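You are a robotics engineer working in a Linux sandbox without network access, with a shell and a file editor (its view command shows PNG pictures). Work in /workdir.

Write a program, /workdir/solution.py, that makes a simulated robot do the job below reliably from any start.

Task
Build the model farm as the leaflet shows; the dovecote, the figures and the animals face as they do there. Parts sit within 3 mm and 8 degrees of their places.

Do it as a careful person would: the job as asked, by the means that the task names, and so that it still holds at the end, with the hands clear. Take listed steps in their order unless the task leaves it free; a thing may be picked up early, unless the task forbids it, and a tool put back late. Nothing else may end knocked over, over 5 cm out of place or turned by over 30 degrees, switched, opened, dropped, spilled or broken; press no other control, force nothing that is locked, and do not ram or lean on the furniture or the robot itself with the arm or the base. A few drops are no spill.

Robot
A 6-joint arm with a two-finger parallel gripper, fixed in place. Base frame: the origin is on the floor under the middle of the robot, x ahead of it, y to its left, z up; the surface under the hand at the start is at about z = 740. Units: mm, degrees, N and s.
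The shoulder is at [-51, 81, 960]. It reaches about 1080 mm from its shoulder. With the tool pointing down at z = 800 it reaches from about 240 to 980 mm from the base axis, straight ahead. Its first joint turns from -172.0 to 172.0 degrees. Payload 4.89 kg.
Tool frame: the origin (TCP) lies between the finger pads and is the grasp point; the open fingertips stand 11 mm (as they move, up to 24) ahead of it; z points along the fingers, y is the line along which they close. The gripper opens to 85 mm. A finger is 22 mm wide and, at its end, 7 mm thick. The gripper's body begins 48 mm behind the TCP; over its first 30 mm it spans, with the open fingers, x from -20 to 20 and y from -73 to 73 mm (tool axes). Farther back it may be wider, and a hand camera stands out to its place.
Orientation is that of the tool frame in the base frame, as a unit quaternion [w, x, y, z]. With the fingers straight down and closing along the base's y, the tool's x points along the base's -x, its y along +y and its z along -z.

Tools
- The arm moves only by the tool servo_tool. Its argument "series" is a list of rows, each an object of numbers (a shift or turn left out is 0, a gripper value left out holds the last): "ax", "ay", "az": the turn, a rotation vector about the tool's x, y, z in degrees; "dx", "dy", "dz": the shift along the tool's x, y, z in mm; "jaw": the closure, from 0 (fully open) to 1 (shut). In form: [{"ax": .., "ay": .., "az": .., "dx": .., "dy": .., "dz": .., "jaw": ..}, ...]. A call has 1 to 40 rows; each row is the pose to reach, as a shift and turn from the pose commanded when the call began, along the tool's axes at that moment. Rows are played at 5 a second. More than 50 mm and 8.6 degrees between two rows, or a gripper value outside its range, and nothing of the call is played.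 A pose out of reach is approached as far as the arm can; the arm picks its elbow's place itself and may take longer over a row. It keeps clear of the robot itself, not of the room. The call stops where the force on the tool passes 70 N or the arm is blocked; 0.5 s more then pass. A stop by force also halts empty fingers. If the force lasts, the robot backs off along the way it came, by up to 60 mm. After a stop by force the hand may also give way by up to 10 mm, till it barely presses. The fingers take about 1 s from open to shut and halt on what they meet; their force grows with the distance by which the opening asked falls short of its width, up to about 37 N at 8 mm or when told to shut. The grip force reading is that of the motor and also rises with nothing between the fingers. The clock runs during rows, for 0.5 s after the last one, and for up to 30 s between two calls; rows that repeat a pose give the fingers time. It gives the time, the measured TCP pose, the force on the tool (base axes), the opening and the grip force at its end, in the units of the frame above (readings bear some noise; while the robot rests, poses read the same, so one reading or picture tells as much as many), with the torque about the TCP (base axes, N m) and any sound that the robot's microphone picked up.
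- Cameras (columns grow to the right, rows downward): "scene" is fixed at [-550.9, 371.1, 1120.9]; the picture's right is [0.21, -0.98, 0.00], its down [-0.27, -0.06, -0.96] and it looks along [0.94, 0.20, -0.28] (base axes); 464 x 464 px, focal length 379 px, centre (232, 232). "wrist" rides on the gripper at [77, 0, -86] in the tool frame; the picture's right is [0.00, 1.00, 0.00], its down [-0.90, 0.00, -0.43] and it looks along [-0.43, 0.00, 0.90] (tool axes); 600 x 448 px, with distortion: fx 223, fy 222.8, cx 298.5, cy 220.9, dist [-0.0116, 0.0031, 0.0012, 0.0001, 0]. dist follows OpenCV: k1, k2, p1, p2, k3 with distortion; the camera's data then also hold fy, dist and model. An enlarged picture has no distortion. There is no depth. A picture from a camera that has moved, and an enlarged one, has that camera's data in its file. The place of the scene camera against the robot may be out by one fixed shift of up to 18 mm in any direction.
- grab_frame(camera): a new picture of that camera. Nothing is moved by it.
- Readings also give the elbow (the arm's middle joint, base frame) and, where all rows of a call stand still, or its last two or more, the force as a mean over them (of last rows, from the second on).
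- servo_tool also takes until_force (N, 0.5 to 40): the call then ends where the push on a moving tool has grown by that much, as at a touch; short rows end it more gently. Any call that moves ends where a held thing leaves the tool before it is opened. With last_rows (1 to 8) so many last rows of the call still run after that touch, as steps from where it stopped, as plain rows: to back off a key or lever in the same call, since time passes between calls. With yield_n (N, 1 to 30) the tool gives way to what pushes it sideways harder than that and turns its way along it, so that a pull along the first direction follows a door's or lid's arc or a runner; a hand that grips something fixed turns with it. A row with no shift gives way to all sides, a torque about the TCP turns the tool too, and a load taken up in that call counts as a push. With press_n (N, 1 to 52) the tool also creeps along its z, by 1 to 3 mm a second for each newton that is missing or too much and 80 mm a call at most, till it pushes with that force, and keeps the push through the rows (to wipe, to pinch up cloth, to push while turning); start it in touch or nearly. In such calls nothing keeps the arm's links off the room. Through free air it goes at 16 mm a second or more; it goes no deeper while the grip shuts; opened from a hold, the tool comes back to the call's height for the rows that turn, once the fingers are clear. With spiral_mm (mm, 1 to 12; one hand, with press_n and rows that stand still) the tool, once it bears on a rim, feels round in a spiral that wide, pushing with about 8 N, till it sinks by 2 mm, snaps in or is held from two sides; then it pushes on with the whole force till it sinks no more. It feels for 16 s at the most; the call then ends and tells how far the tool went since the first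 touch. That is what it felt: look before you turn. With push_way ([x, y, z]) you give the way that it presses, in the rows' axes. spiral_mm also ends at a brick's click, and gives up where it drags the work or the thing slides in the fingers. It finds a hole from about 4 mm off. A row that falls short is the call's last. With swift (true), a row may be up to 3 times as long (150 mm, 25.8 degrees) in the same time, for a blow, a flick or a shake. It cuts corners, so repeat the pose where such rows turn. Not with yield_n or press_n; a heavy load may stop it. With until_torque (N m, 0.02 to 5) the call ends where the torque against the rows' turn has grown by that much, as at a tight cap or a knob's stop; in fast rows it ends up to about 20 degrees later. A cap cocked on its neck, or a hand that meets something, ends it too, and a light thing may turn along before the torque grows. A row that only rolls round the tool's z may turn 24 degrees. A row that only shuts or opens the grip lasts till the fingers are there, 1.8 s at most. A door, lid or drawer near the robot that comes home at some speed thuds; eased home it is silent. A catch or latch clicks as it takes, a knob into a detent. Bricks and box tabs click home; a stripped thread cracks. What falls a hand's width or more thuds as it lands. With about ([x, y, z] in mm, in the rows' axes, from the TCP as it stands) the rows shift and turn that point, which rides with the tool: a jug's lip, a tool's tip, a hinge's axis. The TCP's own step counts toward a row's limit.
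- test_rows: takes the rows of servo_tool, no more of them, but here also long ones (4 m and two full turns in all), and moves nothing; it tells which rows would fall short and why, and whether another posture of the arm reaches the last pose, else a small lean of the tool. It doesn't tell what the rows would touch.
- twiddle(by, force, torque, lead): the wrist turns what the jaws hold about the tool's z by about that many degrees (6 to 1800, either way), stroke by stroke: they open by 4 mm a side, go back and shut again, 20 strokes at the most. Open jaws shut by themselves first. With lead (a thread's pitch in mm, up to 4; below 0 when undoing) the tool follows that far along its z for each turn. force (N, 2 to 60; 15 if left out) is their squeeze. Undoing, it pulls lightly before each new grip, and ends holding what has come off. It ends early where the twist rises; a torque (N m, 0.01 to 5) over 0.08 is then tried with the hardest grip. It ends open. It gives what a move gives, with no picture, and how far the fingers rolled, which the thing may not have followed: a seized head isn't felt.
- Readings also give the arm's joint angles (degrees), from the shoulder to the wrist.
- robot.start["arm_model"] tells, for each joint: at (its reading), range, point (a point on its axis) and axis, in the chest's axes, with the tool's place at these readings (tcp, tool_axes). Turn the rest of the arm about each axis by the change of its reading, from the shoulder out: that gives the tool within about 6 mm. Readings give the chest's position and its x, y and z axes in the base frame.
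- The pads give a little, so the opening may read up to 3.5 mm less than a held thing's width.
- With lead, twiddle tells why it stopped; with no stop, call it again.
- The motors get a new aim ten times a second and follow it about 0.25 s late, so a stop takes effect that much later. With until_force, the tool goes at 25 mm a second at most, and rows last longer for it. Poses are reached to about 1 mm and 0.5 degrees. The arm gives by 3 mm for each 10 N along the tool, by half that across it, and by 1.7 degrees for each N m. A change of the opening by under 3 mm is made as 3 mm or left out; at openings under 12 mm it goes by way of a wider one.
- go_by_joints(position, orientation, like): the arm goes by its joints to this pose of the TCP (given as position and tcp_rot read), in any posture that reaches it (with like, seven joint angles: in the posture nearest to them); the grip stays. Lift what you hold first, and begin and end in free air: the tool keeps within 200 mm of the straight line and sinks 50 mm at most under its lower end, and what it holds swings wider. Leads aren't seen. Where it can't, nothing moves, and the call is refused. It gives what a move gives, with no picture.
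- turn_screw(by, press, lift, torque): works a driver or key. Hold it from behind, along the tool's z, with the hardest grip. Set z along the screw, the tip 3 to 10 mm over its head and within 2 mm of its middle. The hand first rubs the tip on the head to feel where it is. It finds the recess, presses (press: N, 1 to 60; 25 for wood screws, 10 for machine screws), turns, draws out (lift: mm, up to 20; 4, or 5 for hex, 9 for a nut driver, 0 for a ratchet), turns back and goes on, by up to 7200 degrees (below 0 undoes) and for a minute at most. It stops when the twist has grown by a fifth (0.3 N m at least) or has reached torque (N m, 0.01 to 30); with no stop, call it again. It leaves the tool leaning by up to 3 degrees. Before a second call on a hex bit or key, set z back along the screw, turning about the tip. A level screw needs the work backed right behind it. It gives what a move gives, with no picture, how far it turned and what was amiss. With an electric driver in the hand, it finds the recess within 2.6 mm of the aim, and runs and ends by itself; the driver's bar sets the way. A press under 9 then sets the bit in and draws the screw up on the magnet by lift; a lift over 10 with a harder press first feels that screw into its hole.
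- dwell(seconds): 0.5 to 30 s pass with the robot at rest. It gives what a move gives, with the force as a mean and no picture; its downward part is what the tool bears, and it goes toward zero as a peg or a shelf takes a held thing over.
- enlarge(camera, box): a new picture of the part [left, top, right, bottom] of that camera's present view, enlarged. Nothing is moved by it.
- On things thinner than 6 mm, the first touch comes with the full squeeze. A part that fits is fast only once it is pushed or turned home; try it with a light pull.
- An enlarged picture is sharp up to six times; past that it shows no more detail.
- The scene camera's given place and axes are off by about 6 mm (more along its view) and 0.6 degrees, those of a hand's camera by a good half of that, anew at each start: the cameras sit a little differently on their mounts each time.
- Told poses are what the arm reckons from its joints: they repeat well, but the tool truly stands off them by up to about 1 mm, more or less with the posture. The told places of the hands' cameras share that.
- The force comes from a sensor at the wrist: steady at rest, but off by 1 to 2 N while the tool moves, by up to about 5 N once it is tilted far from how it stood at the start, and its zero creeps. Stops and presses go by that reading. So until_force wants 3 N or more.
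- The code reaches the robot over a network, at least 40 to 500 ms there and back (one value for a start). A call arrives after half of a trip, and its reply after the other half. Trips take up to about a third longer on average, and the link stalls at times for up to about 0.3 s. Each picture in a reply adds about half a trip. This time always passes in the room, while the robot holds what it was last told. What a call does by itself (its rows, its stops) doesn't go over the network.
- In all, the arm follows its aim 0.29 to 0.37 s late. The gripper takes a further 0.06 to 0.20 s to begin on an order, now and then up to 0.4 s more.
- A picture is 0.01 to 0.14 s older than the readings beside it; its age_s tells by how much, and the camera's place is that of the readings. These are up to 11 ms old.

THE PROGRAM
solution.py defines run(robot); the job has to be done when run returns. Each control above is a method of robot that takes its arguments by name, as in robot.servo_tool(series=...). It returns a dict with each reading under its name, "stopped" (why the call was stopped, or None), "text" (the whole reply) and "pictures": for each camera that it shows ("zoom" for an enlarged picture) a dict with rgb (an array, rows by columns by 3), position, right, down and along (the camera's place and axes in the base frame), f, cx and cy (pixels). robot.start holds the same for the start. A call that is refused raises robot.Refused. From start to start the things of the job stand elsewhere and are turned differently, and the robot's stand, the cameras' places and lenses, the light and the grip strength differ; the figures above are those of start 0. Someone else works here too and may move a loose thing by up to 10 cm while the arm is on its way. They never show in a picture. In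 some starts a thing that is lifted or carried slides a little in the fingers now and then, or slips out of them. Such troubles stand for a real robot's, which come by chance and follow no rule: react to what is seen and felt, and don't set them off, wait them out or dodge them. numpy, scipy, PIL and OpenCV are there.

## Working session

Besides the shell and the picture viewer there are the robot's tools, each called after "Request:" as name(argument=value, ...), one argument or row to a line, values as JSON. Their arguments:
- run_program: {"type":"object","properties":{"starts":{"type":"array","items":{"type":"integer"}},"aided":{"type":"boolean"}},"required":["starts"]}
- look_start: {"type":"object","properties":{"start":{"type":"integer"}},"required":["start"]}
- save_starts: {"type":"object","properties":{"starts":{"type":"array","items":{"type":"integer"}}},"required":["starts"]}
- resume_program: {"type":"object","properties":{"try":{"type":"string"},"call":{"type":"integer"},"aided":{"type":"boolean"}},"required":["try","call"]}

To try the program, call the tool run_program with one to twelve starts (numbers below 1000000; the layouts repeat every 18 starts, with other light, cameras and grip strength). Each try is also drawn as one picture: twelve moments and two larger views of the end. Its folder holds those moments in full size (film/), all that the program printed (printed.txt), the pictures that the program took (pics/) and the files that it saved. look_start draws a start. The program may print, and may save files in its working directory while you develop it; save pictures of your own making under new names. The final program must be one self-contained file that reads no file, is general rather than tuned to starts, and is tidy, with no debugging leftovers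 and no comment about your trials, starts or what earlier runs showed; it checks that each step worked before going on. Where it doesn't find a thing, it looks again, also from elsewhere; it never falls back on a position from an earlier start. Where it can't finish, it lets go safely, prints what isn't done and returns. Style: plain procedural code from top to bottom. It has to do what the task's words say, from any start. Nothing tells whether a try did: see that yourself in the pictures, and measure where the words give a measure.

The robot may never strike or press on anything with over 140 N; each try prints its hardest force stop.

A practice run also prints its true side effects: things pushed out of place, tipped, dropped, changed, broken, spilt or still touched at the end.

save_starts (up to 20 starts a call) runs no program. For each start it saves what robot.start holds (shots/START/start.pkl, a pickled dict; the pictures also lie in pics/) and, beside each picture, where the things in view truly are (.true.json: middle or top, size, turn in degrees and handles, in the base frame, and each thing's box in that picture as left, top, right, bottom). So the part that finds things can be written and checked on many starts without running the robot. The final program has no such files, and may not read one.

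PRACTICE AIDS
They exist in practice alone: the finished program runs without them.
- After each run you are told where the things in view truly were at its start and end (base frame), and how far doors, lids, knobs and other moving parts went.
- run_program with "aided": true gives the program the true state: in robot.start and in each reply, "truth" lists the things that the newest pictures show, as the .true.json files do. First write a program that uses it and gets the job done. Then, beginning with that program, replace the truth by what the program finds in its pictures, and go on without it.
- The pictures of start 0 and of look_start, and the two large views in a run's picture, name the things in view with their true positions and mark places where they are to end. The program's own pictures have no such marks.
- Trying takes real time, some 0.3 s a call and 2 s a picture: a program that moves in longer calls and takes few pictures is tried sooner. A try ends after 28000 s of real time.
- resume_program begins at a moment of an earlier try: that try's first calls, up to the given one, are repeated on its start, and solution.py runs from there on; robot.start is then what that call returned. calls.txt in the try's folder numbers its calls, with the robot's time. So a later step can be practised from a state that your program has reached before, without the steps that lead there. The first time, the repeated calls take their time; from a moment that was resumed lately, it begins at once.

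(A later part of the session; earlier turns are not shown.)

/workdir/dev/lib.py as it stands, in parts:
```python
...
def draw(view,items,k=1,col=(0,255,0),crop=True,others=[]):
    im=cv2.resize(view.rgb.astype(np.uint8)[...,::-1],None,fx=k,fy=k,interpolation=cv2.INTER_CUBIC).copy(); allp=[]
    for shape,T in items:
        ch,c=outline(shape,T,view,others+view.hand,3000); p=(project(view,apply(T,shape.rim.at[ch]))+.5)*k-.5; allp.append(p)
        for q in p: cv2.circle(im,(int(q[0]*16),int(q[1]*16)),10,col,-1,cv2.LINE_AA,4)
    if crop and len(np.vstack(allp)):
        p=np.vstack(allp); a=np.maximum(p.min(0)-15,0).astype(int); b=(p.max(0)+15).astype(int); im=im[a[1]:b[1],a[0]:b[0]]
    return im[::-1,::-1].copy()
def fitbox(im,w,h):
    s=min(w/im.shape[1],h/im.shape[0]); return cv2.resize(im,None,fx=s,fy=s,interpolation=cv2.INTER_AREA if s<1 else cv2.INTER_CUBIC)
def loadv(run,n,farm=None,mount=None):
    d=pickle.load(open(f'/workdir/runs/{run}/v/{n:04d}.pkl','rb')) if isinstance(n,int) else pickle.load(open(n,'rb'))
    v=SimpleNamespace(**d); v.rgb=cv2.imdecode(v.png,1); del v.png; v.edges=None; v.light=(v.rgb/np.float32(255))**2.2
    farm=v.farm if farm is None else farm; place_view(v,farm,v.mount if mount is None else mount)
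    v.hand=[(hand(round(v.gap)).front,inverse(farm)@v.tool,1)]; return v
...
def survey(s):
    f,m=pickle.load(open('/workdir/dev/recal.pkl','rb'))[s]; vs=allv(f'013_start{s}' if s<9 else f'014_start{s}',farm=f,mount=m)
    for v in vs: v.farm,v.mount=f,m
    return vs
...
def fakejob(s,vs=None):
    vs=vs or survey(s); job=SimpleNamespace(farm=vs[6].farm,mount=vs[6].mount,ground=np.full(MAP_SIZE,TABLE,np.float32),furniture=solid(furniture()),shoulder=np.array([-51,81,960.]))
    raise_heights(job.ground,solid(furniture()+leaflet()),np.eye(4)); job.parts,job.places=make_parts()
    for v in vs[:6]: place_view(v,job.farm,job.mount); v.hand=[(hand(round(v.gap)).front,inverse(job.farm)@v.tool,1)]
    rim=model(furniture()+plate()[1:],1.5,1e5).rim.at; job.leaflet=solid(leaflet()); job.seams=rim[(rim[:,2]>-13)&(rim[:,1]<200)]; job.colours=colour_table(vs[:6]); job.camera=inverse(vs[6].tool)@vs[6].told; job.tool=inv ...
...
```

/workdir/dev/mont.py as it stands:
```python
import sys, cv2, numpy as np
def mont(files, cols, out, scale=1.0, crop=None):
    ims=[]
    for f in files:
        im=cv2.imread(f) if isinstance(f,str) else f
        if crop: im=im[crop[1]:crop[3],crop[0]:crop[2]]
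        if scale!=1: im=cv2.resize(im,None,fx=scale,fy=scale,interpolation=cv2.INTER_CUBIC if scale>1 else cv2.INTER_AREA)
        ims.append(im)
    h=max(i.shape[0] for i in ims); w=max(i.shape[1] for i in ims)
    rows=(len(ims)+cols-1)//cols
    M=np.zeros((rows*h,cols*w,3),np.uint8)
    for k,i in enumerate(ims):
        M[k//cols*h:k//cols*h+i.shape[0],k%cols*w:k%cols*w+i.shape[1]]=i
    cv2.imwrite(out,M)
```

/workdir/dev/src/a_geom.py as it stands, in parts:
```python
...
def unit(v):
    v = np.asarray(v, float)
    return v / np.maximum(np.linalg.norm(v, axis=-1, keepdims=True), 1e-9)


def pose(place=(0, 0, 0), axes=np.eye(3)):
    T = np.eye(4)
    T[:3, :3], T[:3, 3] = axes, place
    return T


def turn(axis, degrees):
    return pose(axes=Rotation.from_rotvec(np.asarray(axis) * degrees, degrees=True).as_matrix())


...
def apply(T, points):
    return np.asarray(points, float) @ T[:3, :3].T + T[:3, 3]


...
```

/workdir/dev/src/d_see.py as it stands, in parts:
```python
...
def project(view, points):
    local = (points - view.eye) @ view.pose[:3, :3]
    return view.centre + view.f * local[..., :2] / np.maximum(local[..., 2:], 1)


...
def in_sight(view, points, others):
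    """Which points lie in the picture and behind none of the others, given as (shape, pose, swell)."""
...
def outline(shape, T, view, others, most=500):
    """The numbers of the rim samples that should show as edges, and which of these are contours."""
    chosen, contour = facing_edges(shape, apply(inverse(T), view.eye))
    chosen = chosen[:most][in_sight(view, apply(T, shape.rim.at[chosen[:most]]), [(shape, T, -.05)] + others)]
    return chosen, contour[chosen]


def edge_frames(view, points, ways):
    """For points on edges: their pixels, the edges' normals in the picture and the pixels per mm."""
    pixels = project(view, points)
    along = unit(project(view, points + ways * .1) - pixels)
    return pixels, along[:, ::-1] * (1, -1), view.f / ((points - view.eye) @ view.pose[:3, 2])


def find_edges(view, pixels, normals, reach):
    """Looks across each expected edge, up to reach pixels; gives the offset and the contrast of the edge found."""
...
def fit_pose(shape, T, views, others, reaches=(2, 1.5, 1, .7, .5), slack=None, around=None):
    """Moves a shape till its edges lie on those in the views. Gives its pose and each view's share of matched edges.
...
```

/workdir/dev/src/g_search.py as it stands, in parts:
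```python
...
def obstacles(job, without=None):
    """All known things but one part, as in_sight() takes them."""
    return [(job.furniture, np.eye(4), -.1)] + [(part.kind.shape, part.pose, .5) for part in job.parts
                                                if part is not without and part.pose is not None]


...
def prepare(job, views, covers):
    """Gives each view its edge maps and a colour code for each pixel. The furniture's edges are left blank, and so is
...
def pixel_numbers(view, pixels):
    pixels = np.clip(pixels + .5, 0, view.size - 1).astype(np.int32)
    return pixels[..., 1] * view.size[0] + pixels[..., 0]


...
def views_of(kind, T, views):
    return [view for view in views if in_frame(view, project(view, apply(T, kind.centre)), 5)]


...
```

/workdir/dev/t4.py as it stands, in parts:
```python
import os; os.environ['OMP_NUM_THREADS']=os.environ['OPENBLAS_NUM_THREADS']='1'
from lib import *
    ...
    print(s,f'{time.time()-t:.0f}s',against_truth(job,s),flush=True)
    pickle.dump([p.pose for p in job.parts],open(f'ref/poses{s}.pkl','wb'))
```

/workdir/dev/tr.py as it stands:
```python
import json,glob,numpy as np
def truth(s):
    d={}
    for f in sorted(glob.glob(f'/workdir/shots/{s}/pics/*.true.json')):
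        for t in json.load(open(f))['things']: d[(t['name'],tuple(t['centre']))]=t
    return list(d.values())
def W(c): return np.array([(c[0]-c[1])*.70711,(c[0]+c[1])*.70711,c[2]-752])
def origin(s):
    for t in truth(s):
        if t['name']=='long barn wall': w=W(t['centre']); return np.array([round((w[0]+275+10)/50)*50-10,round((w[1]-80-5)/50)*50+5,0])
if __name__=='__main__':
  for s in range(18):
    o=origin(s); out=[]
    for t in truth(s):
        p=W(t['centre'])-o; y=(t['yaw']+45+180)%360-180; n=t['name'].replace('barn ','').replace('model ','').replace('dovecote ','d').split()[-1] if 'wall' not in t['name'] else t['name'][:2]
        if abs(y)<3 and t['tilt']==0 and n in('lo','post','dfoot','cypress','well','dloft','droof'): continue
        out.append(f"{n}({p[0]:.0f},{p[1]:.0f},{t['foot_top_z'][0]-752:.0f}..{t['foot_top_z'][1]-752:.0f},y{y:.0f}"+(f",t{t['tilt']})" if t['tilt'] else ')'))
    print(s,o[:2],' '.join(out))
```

View /workdir/dev/m1.png

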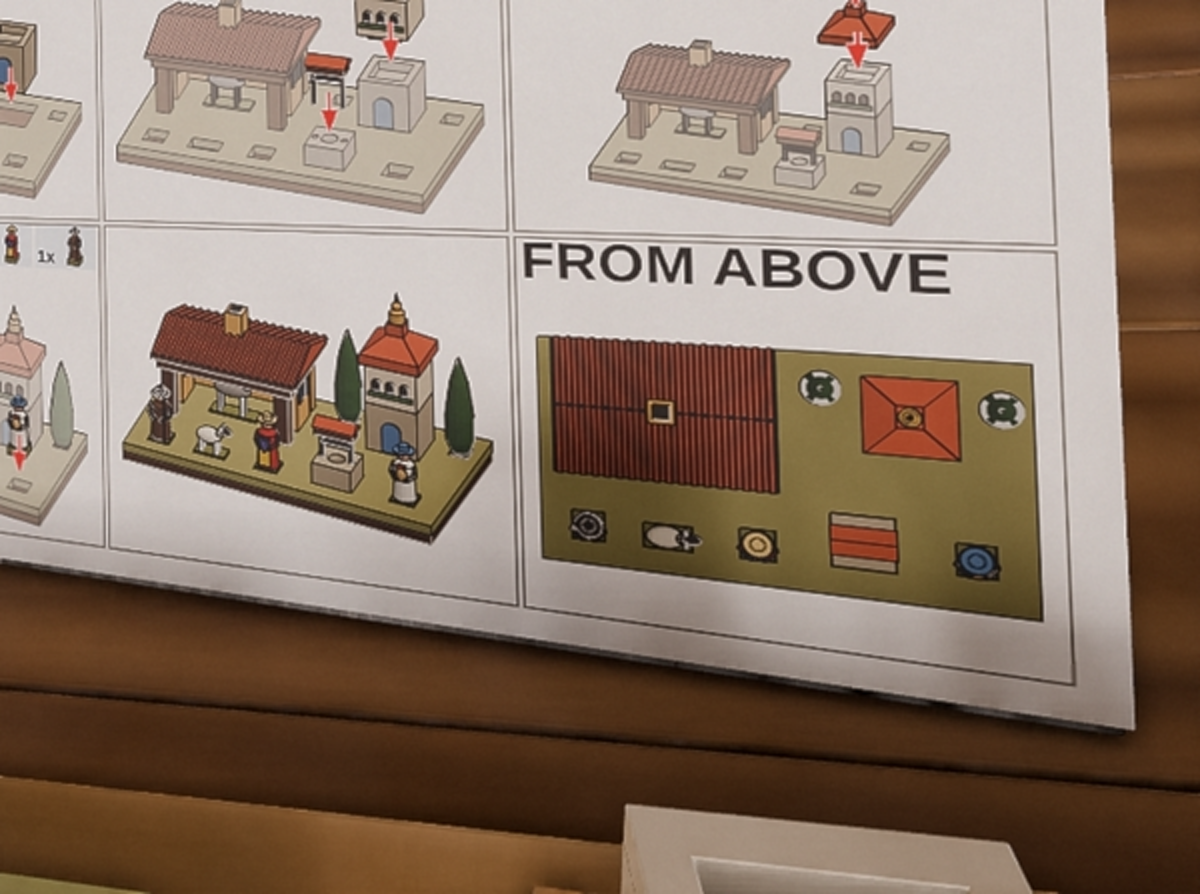

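View /workdir/runs/013_start3/film.png

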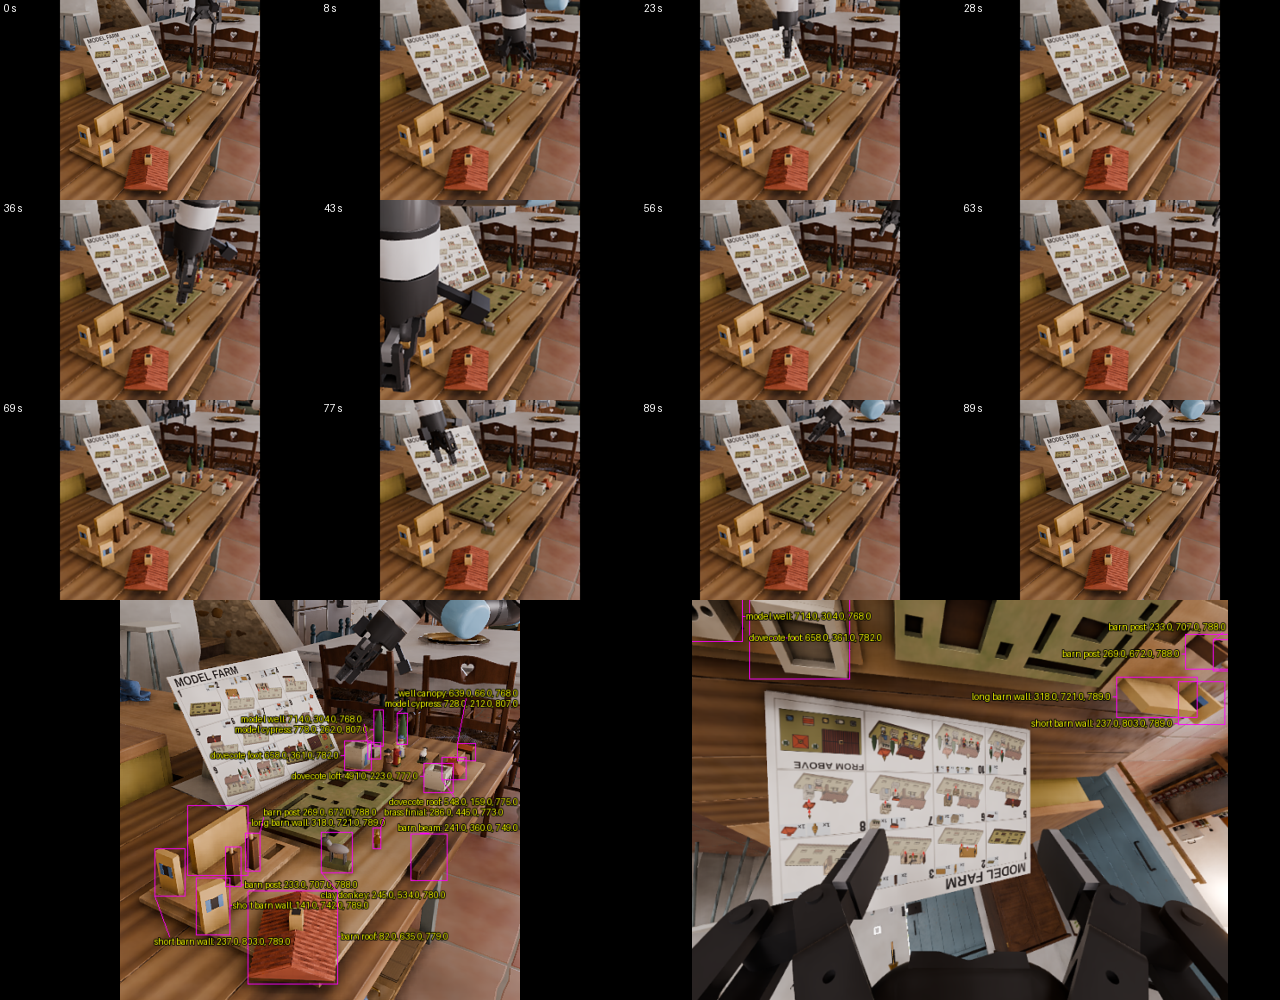

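```bash
cd /workdir/dev; cat > t2.py <<'E'
from lib import *
ims=[]
for s in range(18):
    run=f'013_start{s}' if s<9 else f'014_start{s}'
    f=sorted(glob.glob(f'/workdir/runs/{run}/v/*.pkl'))[-1]
    v=loadv(run,f); im=v.rgb[::-1,::-1,::-1]
    ims.append(cv2.resize(im[90:370,20:580],None,fx=.9,fy=.9,interpolation=cv2.INTER_AREA))
mont(ims,3,'m1.png')
E
python t2.py
```

```text
(no output)
```

View /workdir/dev/m1.png

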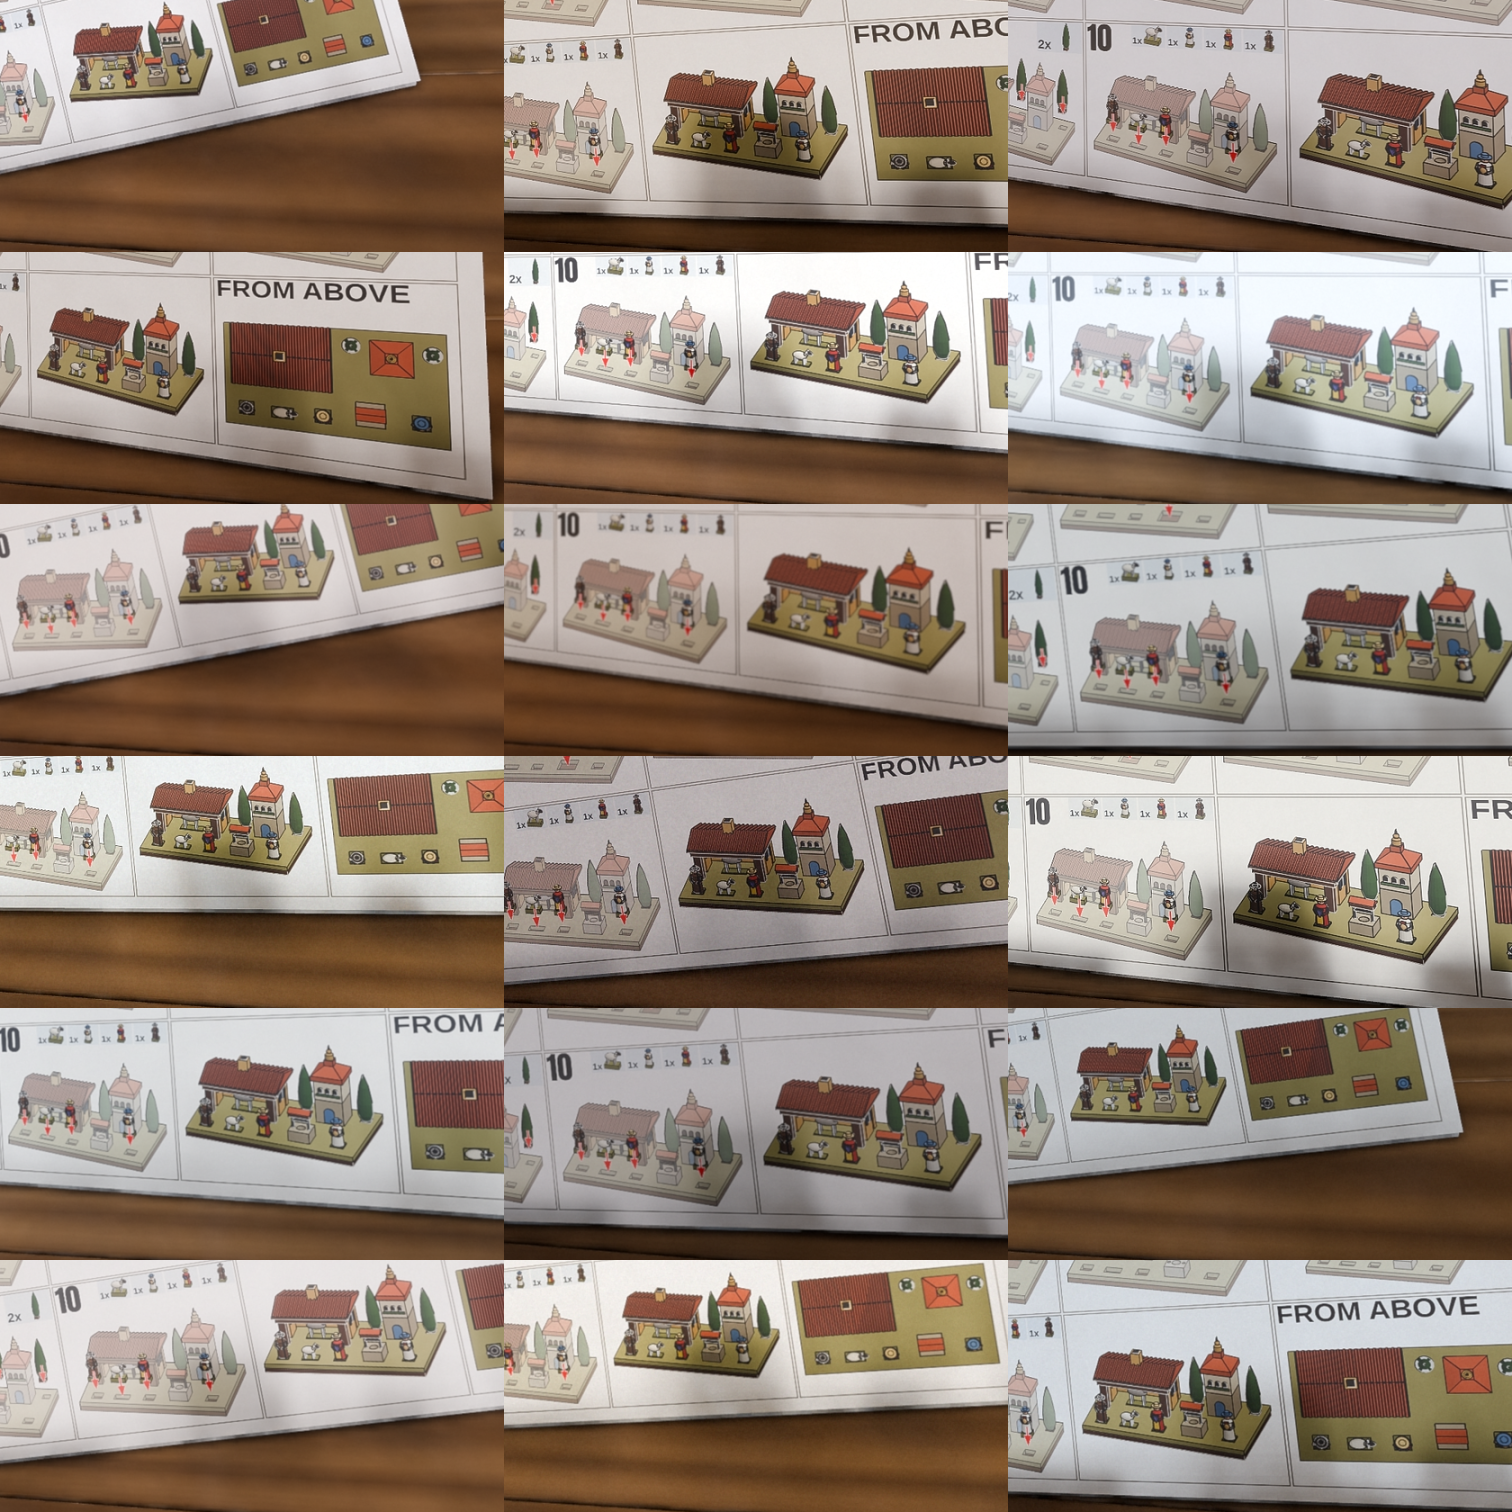

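```bash
cd /workdir/dev; cat x_fine.py; cut -c1-200 ../runs/012_start3/printed.txt | head -70; tail -25 ../runs/012_start3/trace.txt | cut -c1-260
```

```text
def run(robot):
    job = begin(robot); calibrate(job)
    f = open("q.txt", "w")
    travel(job, pose((-50, -20, 70)) @ turn(Z, -45) @ turn(X, 180))
    ref = []
    def step(**k):
        r = robot.servo_tool(series=[k] * 3); read(job, r)
        p = robot.enlarge(camera="wrist", box=[200, 60, 400, 209])["pictures"]["zoom"]
        v = place_view(make_view(p), job.farm, job.mount)
        obs = socket_edges(v, 1.5, []) if setattr(v, "hand", []) is None else None
        rays = np.c_[(obs[2] - v.centre) / v.f, np.ones(len(obs[2]))] @ v.pose[:3, :3].T
        miss = ((v.eye + rays * (PLATE_TOP - v.eye[2]) / rays[:, 2:] - obs[0]) * obs[1]).sum(1)
        d = job.farm[:3, :3] @ np.linalg.lstsq(obs[1], miss)[0]
        print(k, r["position"], r["chest position"][:2], "cam", p["position"], "res", d[:2], len(miss), r["joint angles"][:2], file=f)
    for key, d in (("dx", .25), ("dy", .25), ("dz", .34)):
        for k in range(10): step(**{key: d})
        for k in range(3): step(**{key: -d})
    for k in range(5):
        step(dx=3); step(dx=-3)
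  mv t=3.1 at [ 522.4  311.1 1102. ] err [-0.2  0.3  0. ] [0. 0. 0.] F [-0.8   0.26 -0.18] gap 85.1 0.0   
  mv t=5.1 at [ 448.7  476.4 1102.1] err [-0.55 -0.14  0.1 ] [0. 0. 0.] F [-0.99 -0.34  0.4 ] gap 85.1 0.1   
  snap 3
[5s real 7 cpu 3] plate 0.84 [0.6524742841720581, 0.7734532952308655]
  mv t=8.5 at [ -14.2  -115.34  196.9 ] err [ 0.46  0.38 -0.17] [-0.13  0.24 -0.22] F [-0.03 -0.52 -0.59] gap 85.1 0.1   
  snap 5
  mv t=11.9 at [  4.61 -73.05 207.  ] err [ 0.24 -0.67  0.11] [ 0.28 -0.22 -0.  ] F [ 0.6  -1.9  -0.05] gap 85.1 0.2   
  snap 7
  mv t=15.7 at [  14.44 -114.7   196.9 ] err [-0.33  0.69 -0.17] [-0.14 -0.23  0.29] F [-1.01 -0.36 -0.39] gap 85.1 0.0   
  snap 9
  mv t=18.6 at [ 29.93   2.89 218.2 ] err [-0.05 -0.6   0.02] [ 0.04 -0.16 -0.16] F [-0.5  -0.28  0.02] gap 85.1 0.0   
  snap 11
  mv t=23.0 at [-40.78  71.62 223.7 ] err [0.05 0.61 0.  ] [ 0.43  0.19 -0.05] F [ 0.   -0.55 -0.58] gap 85.1 0.1   
  snap 13
[23s real 21 cpu 4] calibrated [ 5.88  2.65  0.06 -0.03 -0.04 -0.01 -2.64  2.62 10.5  -0.12  0.04 -0.27 -0.31] 725 0.1
  mv t=25.5 at [-50.78 -20.25  69.67] err [-0.78 -0.25 -0.33] [-0.09 -0.14  0.07] F [-0.14 -0.35 -0.07] gap 85.1 0.0   
```

```bash
cd /workdir/dev; cut -c1-200 ../runs/012_start3/q.txt
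```

```text
{'dx': 0.25} [406.5, 491.4, 821.7] [0.1, 0.0] cam [406.9 414.3 907.8] res [-0.29  0.4 ] 20 [41.9, 28.4]
{'dx': 0.25} [406.5, 491.4, 821.7] [0.1, 0.0] cam [406.9 414.3 907.8] res [-0.29  0.4 ] 20 [41.9, 28.4]
{'dx': 0.25} [406.5, 491.4, 821.7] [0.1, 0.0] cam [406.9 414.3 907.8] res [-0.29  0.4 ] 19 [41.9, 28.4]
{'dx': 0.25} [406.3, 490.3, 822.0] [0.1, 0.0] cam [406.6 413.2 907.8] res [-0.39  0.16] 19 [41.8, 28.3]
{'dx': 0.25} [406.3, 490.3, 821.9] [0.1, 0.0] cam [406.6 413.2 907.8] res [-0.38  0.15] 19 [41.8, 28.3]
{'dx': 0.25} [406.2, 490.3, 821.9] [0.1, 0.0] cam [406.6 413.2 907.8] res [-0.39  0.16] 19 [41.8, 28.3]
{'dx': 0.25} [406.3, 490.3, 821.9] [0.1, 0.0] cam [406.6 413.2 907.8] res [-0.37  0.15] 19 [41.8, 28.3]
{'dx': 0.25} [406.3, 490.3, 821.9] [0.1, 0.0] cam [406.6 413.2 907.8] res [-0.39  0.16] 19 [41.8, 28.3]
{'dx': 0.25} [406.8, 489.1, 821.9] [0.1, 0.0] cam [407.5 412.1 907.7] res [-0.18  0.29] 16 [41.7, 28.2]
{'dx': 0.25} [406.7, 489.1, 821.8] [0.1, 0.0] cam [407.5 412.1 907.7] res [-0.18  0.29] 16 [41.7, 28.2]
{'dx': -0.25} [406.7, 489.1, 821.8] [0.1, 0.0] cam [407.5 412.1 907.7] res [-0.18  0.3 ] 16 [41.7, 28.2]
{'dx': -0.25} [406.7, 489.1, 821.8] [0.1, 0.0] cam [407.5 412.1 907.7] res [-0.18  0.29] 16 [41.7, 28.2]
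{'dx': -0.25} [407.1, 490.3, 821.7] [0.1, 0.0] cam [407.6 413.1 907.7] res [-0.31  0.31] 19 [41.8, 28.3]
{'dy': 0.25} [407.1, 490.3, 821.7] [0.1, 0.0] cam [407.6 413.1 907.8] res [-0.29  0.34] 19 [41.8, 28.3]
{'dy': 0.25} [406.1, 490.2, 821.8] [0.1, 0.0] cam [406.5 413.2 908. ] res [-0.36  0.25] 19 [41.8, 28.3]
{'dy': 0.25} [406.1, 490.2, 821.8] [0.1, 0.0] cam [406.5 413.2 908. ] res [-0.35  0.27] 19 [41.8, 28.3]
{'dy': 0.25} [406.1, 490.2, 821.8] [0.1, 0.0] cam [406.5 413.2 908. ] res [-0.35  0.27] 19 [41.8, 28.3]
{'dy': 0.25} [406.1, 490.2, 821.8] [0.1, 0.0] cam [406.5 413.2 908. ] res [-0.36  0.25] 19 [41.8, 28.3]
{'dy': 0.25} [406.1, 490.2, 821.8] [0.1, 0.0] cam [406.5 413.2 908. ] res [-0.35  0.27] 19 [41.8, 28.3]
{'dy': 0.25} [405.1, 489.6, 821.7] [0.1, 0.0] cam [405.3 412.4 908. ] res [-0.25  0.29] 23 [41.9, 28.1]
{'dy': 0.25} [405.1, 489.6, 821.7] [0.1, 0.0] cam [405.3 412.4 908. ] res [-0.26  0.29] 23 [41.9, 28.1]
{'dy': 0.25} [405.1, 489.6, 821.7] [0.1, 0.0] cam [405.3 412.4 908. ] res [-0.24  0.29] 23 [41.9, 28.1]
{'dy': 0.25} [405.1, 489.6, 821.7] [0.1, 0.0] cam [405.3 412.4 908. ] res [-0.26  0.29] 23 [41.9, 28.1]
{'dy': -0.25} [405.1, 489.6, 821.7] [0.1, 0.0] cam [405.3 412.4 908. ] res [-0.26  0.29] 23 [41.9, 28.1]
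{'dy': -0.25} [405.1, 489.6, 821.7] [0.1, 0.0] cam [405.3 412.4 908. ] res [-0.26  0.28] 23 [41.9, 28.1]
{'dy': -0.25} [405.1, 489.6, 821.7] [0.1, 0.0] cam [405.3 412.4 908. ] res [-0.26  0.28] 23 [41.9, 28.1]
{'dz': 0.34} [405.1, 489.6, 821.7] [0.1, 0.0] cam [405.3 412.4 908. ] res [-0.25  0.29] 23 [41.9, 28.1]
{'dz': 0.34} [405.1, 489.6, 821.7] [0.1, 0.0] cam [405.3 412.4 908. ] res [-0.27  0.29] 23 [41.9, 28.1]
{'dz': 0.34} [404.8, 489.7, 820.9] [0.1, 0.0] cam [405.6 412.6 906.9] res [0.05 0.45] 23 [41.9, 28.2]
{'dz': 0.34} [404.8, 489.7, 820.9] [0.1, 0.0] cam [405.6 412.6 906.9] res [0.03 0.46] 23 [41.9, 28.2]
{'dz': 0.34} [404.8, 489.7, 820.9] [0.1, 0.0] cam [405.6 412.6 906.9] res [0.03 0.46] 23 [41.9, 28.2]
{'dz': 0.34} [404.9, 489.6, 819.7] [0.1, 0.0] cam [405.3 412.6 906. ] res [-0.21  0.45] 23 [41.9, 28.3]
{'dz': 0.34} [404.9, 489.6, 819.7] [0.1, 0.0] cam [405.3 412.6 906. ] res [-0.21  0.45] 23 [41.9, 28.3]
{'dz': 0.34} [404.9, 489.6, 819.7] [0.1, 0.0] cam [405.3 412.6 906. ] res [-0.22  0.46] 23 [41.9, 28.3]
{'dz': 0.34} [404.7, 489.6, 818.8] [0.1, 0.0] cam [405.2 412.7 904.8] res [-0.34  0.54] 23 [41.9, 28.4]
{'dz': 0.34} [404.7, 489.6, 818.8] [0.1, 0.0] cam [405.3 412.7 904.9] res [-0.24  0.56] 23 [41.9, 28.4]
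{'dz': -0.34} [404.7, 489.6, 818.8] [0.1, 0.0] cam [405.3 412.7 904.9] res [-0.24  0.56] 23 [41.9, 28.4]
{'dz': -0.34} [404.8, 489.8, 819.9] [0.1, 0.0] cam [405.4 412.9 906. ] res [-0.12  0.74] 23 [41.9, 28.3]
{'dz': -0.34} [404.8, 489.7, 819.8] [0.1, 0.0] cam [405.3 412.8 906. ] res [-0.2   0.66] 23 [41.9, 28.3]
{'dx': 3} [405.3, 487.8, 819.7] [0.1, 0.0] cam [405.7 410.6 906.1] res [-0.27  0.69] 21 [41.7, 28.2]
{'dx': -3} [404.9, 490.0, 819.7] [0.1, 0.0] cam [405.3 412.8 905.9] res [-0.32  0.27] 23 [41.9, 28.4]
{'dx': 3} [405.2, 486.9, 819.9] [0.1, 0.0] cam [405.7 409.7 906.3] res [-0.19  0.53] 20 [41.6, 28.1]
{'dx': -3} [404.9, 490.0, 819.8] [0.1, 0.0] cam [405.5 412.8 906. ] res [-0.12  0.45] 23 [41.9, 28.4]
{'dx': 3} [405.1, 486.9, 820.2] [0.1, 0.0] cam [405.6 409.9 906.1] res [-0.28  0.55] 20 [41.6, 28.1]
{'dx': -3} [405.1, 490.3, 819.9] [0.1, 0.0] cam [405.5 413.2 906.1] res [-0.16  0.53] 23 [41.9, 28.4]
{'dx': 3} [405.3, 487.2, 820.1] [0.1, 0.0] cam [405.7 410.  906. ] res [-0.24  0.44] 20 [41.7, 28.1]
{'dx': -3} [405.1, 490.3, 819.9] [0.1, 0.0] cam [405.5 413.3 906.1] res [-0.3   0.36] 17 [41.9, 28.4]
{'dx': 3} [405.0, 487.2, 820.0] [0.1, 0.0] cam [405.5 410.1 906.2] res [-0.43  0.54] 21 [41.7, 28.1]
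{'dx': -3} [404.8, 490.3, 819.9] [0.1, 0.0] cam [405.4 413.3 906.1] res [-0.22  0.58] 23 [41.9, 28.4]
```

```bash
cd /workdir/dev; cat > t3.py <<'E'
import os; os.environ['OMP_NUM_THREADS']=os.environ['OPENBLAS_NUM_THREADS']='1'
from lib import *
import copy
from scipy.spatial import cKDTree
def marks(kind):
    sh=copy.copy(kind.shape); r=sh.rim
    keep=cKDTree(r.at).query(r.at*(-1,-1,1))[0]>1.2
    sh.rim=SimpleNamespace(**{k:v[keep] for k,v in vars(r).items()})
    s=sh.skin; d,j=cKDTree(s.at).query(s.at*(-1,-1,1),k=3)
    keep=(d[:,0]>2)|(s.material[j]!=s.material[:,None]).all(1)
    sh.skin=SimpleNamespace(at=s.at[keep],normal=s.normal[keep],material=s.material[keep],other=np.where(d[:,0]>2,-1,s.material[j[:,0]])[keep])
    return sh
for s in map(int,sys.argv[1:]):
    vs=survey(s); job=fakejob(s,vs); vs=vs[6:30]
    for p,T in zip(job.parts,pickle.load(open(f'ref/poses{s}.pkl','rb'))): p.pose=T
    prepare(job,vs,[]); out=[]
    for p in job.parts:
        k=p.kind
        if len(k.alike)>1: continue
        m=marks(k); oth=obstacles(job,p); E=[];C=[]
        for yaw in (0,90,180,270):
            T=p.pose@turn(Z,yaw); e=c=0
            for v in views_of(k,T,vs):
                ch,cont=outline(m,T,v,oth+v.hand)
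                if len(ch)>3:
                    px,n,sc=edge_frames(v,apply(T,m.rim.at[ch]),m.rim.way[ch]@T[:3,:3].T)
                    off,con=find_edges(v,px,n,max(1.5,1.2*sc.mean()))
                    e+=((np.abs(off)<np.maximum(1,.6*sc))*np.clip(con/.06-.15,0,1)-.3).sum()
                P=apply(T,m.skin.at); w=np.maximum((m.skin.normal@T[:3,:3].T*unit(v.eye-P)).sum(1),0)*in_sight(v,P,[(k.shape,T,-.05)]+oth)
                codes=v.codes.take(pixel_numbers(v,project(v,P)))
                c+=(w*(job.colours[m.skin.material,codes]-np.where(m.skin.other<0,0,job.colours[m.skin.other,codes]))).sum()
            E.append(e);C.append(c)
        out.append(f'{k.name[-6:]} e{E[0]:.0f}/{max(E[1:]):.0f} c{C[0]:.0f}/{max(C[1:]):.0f}')
    print(s,' | '.join(out),flush=True)
E
(python t3.py 0 1 2 3 4 5 6 7 8 > /tmp/a.txt &  python t3.py 9 10 11 12 13 14 15 16 17 > /tmp/b.txt; wait); cat /tmp/a.txt /tmp/b.txt
```

```text
0 donkey e259/-9 c927/-88 | e foot e202/15 c3114/614 | e loft e224/-6 c1153/66 | sheep e262/-25 c947/-60 | epherd e289/0 c412/-146 | seller e268/90 c1113/-214 | keeper e112/14 c609/186
1 donkey e393/15 c1031/-467 | e foot e162/8 c2734/473 | e loft e133/37 c1513/57 | sheep e354/-5 c1211/-53 | epherd e255/17 c331/43 | seller e285/42 c840/-199 | keeper e129/32 c549/239
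2 donkey e360/-31 c1228/-648 | e foot e149/16 c2474/873 | e loft e287/-24 c1049/-108 | sheep e326/-26 c1182/-101 | epherd e294/-7 c367/-23 | seller e287/70 c906/-243 | keeper e116/30 c485/233
3 donkey e302/-34 c1062/-224 | e foot e181/2 c2999/396 | e loft e197/-15 c1240/191 | sheep e245/1 c846/-57 | epherd e198/7 c391/24 | seller e250/42 c1042/-348 | keeper e133/25 c625/207
4 donkey e367/-32 c1216/-531 | e foot e195/32 c2939/397 | e loft e225/1 c973/174 | sheep e280/-11 c966/-152 | epherd e300/16 c383/-98 | seller e326/80 c1091/-533 | keeper e108/5 c616/242
5 donkey e316/-77 c1077/-275 | e foot e-14/165 c-2031/1833 | e loft e215/-33 c132/21 | sheep e233/-28 c793/-286 | epherd e268/8 c264/-134 | seller e276/15 c1013/-527 | keeper e86/-27 c566/279
6 donkey e255/-57 c924/-131 | e foot e220/5 c2751/117 | e loft e185/-3 c687/49 | sheep e315/-69 c1148/-183 | epherd e270/12 c225/-144 | seller e280/41 c1170/-442 | keeper e85/-6 c630/416
7 donkey e294/-63 c1435/-507 | e foot e184/20 c3100/446 | e loft e133/-29 c887/139 | sheep e246/-47 c1005/49 | epherd e222/-28 c436/-70 | seller e174/3 c931/-132 | keeper e58/-20 c576/220
8 donkey e331/-70 c1311/-540 | e foot e135/-4 c2480/666 | e loft e237/-23 c1154/-32 | sheep e295/-38 c1117/-138 | epherd e294/-18 c451/-77 | seller e206/29 c997/-162 | keeper e81/-4 c513/197
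9 donkey e389/6 c1116/-646 | e foot e197/34 c3067/643 | e loft e227/-26 c1035/46 | sheep e267/1 c981/-151 | epherd e286/22 c278/-130 | seller e303/78 c971/-42 | keeper e123/8 c588/264
10 donkey e426/24 c1325/-524 | e foot e177/11 c2592/393 | e loft e195/18 c1128/165 | sheep e231/19 c794/-59 | epherd e265/19 c323/-42 | seller e305/108 c1076/-557 | keeper e112/21 c525/186
11 donkey e205/1 c610/-249 | e foot e175/-1 c2308/310 | e loft e206/21 c309/66 | sheep e294/-25 c1159/-219 | epherd e254/29 c248/-106 | seller e293/79 c1034/-568 | keeper e134/35 c605/265
12 donkey e260/-17 c978/-340 | e foot e176/7 c2820/-126 | e loft e217/-22 c992/95 | sheep e287/-43 c1019/-243 | epherd e273/-26 c349/-13 | seller e293/44 c1283/-667 | keeper e106/-17 c705/321
13 donkey e207/-6 c876/-125 | e foot e235/12 c2888/-7 | e loft e216/-2 c790/142 | sheep e316/-55 c1256/-55 | epherd e290/-5 c406/-122 | seller e271/44 c1158/-533 | keeper e131/11 c609/249
14 donkey e182/-2 c753/72 | e foot e161/6 c2488/124 | e loft e224/-35 c1327/-111 | sheep e320/-30 c1179/-168 | epherd e296/6 c411/-139 | seller e266/46 c1007/-207 | keeper e111/28 c489/217
15 donkey e366/-36 c1258/-741 | e foot e201/13 c2992/3 | e loft e217/-14 c706/77 | sheep e264/-31 c902/-180 | epherd e295/-2 c216/-116 | seller e273/29 c1048/-440 | keeper e87/-11 c598/333
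16 donkey e354/-15 c971/-551 | e foot e174/7 c2549/584 | e loft e188/-5 c800/129 | sheep e221/4 c801/-69 | epherd e250/-15 c413/-84 | seller e247/59 c1031/-543 | keeper e80/10 c507/244
17 donkey e338/-48 c1312/-288 | e foot e166/-1 c3093/496 | e loft e212/9 c1386/192 | sheep e260/-14 c897/-37 | epherd e300/-5 c414/-67 | seller e286/58 c1312/-498 | keeper e116/5 c652/231
```

```bash
cd /workdir/dev; cat > t2.py <<'E'
from lib import *
import tr
ims=[]
for s in (10,17):
    vs=survey(s); job=fakejob(s,vs); o=tr.origin(s)
    t=[t for t in tr.truth(s) if t['name']=='barn roof'][0]; p=tr.W(t['centre'])-o
    T=pose((p[0],p[1],0))@turn(Z,t['yaw']+45); k=job.parts[7].kind
    print(t, pickle.load(open(f'ref/poses{s}.pkl','rb'))[7][:3,3],T[:3,3])
    V=views_of(k,T,vs[6:30])
    print(fit_pose(k.shape,T,V,obstacles(job),reaches=(2,1.2,.8),slack=(3,3,.1,.01,.01,5)))
    for v in V[:4]: ims.append(fitbox(draw(v,[(k.shape,T)],3),600,420))
mont(ims,3,'m1.png')
E
python t2.py
```

```text
{'name': 'barn roof', 'centre': [127.0, 443.0, 779.0], 'size': [150.0, 106.0, 54.0], 'yaw': -102.0, 'tilt': 0, 'foot_top_z': [752.0, 806.0], 'box': [417, -6, 479, 9]} [-263.16 -152.38    3.39] [-263.45 -151.95    0.  ]
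(array([[   0.54,    0.84,   -0.  , -263.37],
       [  -0.84,    0.54,   -0.  , -151.95],
       [  -0.  ,    0.  ,    1.  ,   -0.  ],
       [   0.  ,    0.  ,    0.  ,    1.  ]]), array([0.47, 0.55, 0.72, 0.62, 0.57, 0.6 , 0.74, 0.59]))
{'name': 'barn roof', 'centre': [70.0, 623.0, 779.0], 'size': [150.0, 106.0, 54.0], 'yaw': 68.0, 'tilt': 0, 'foot_top_z': [752.0, 806.0]} [-380.49 -164.16    4.14] [-381.03 -164.97    0.  ]
(array([[  -0.39,   -0.92,   -0.  , -380.55],
       [   0.92,   -0.39,    0.  , -164.44],
       [  -0.  ,   -0.  ,    1.  ,    0.01],
       [   0.  ,    0.  ,    0.  ,    1.  ]]), array([0.77, 0.6 , 0.68, 0.66, 0.45]))
```

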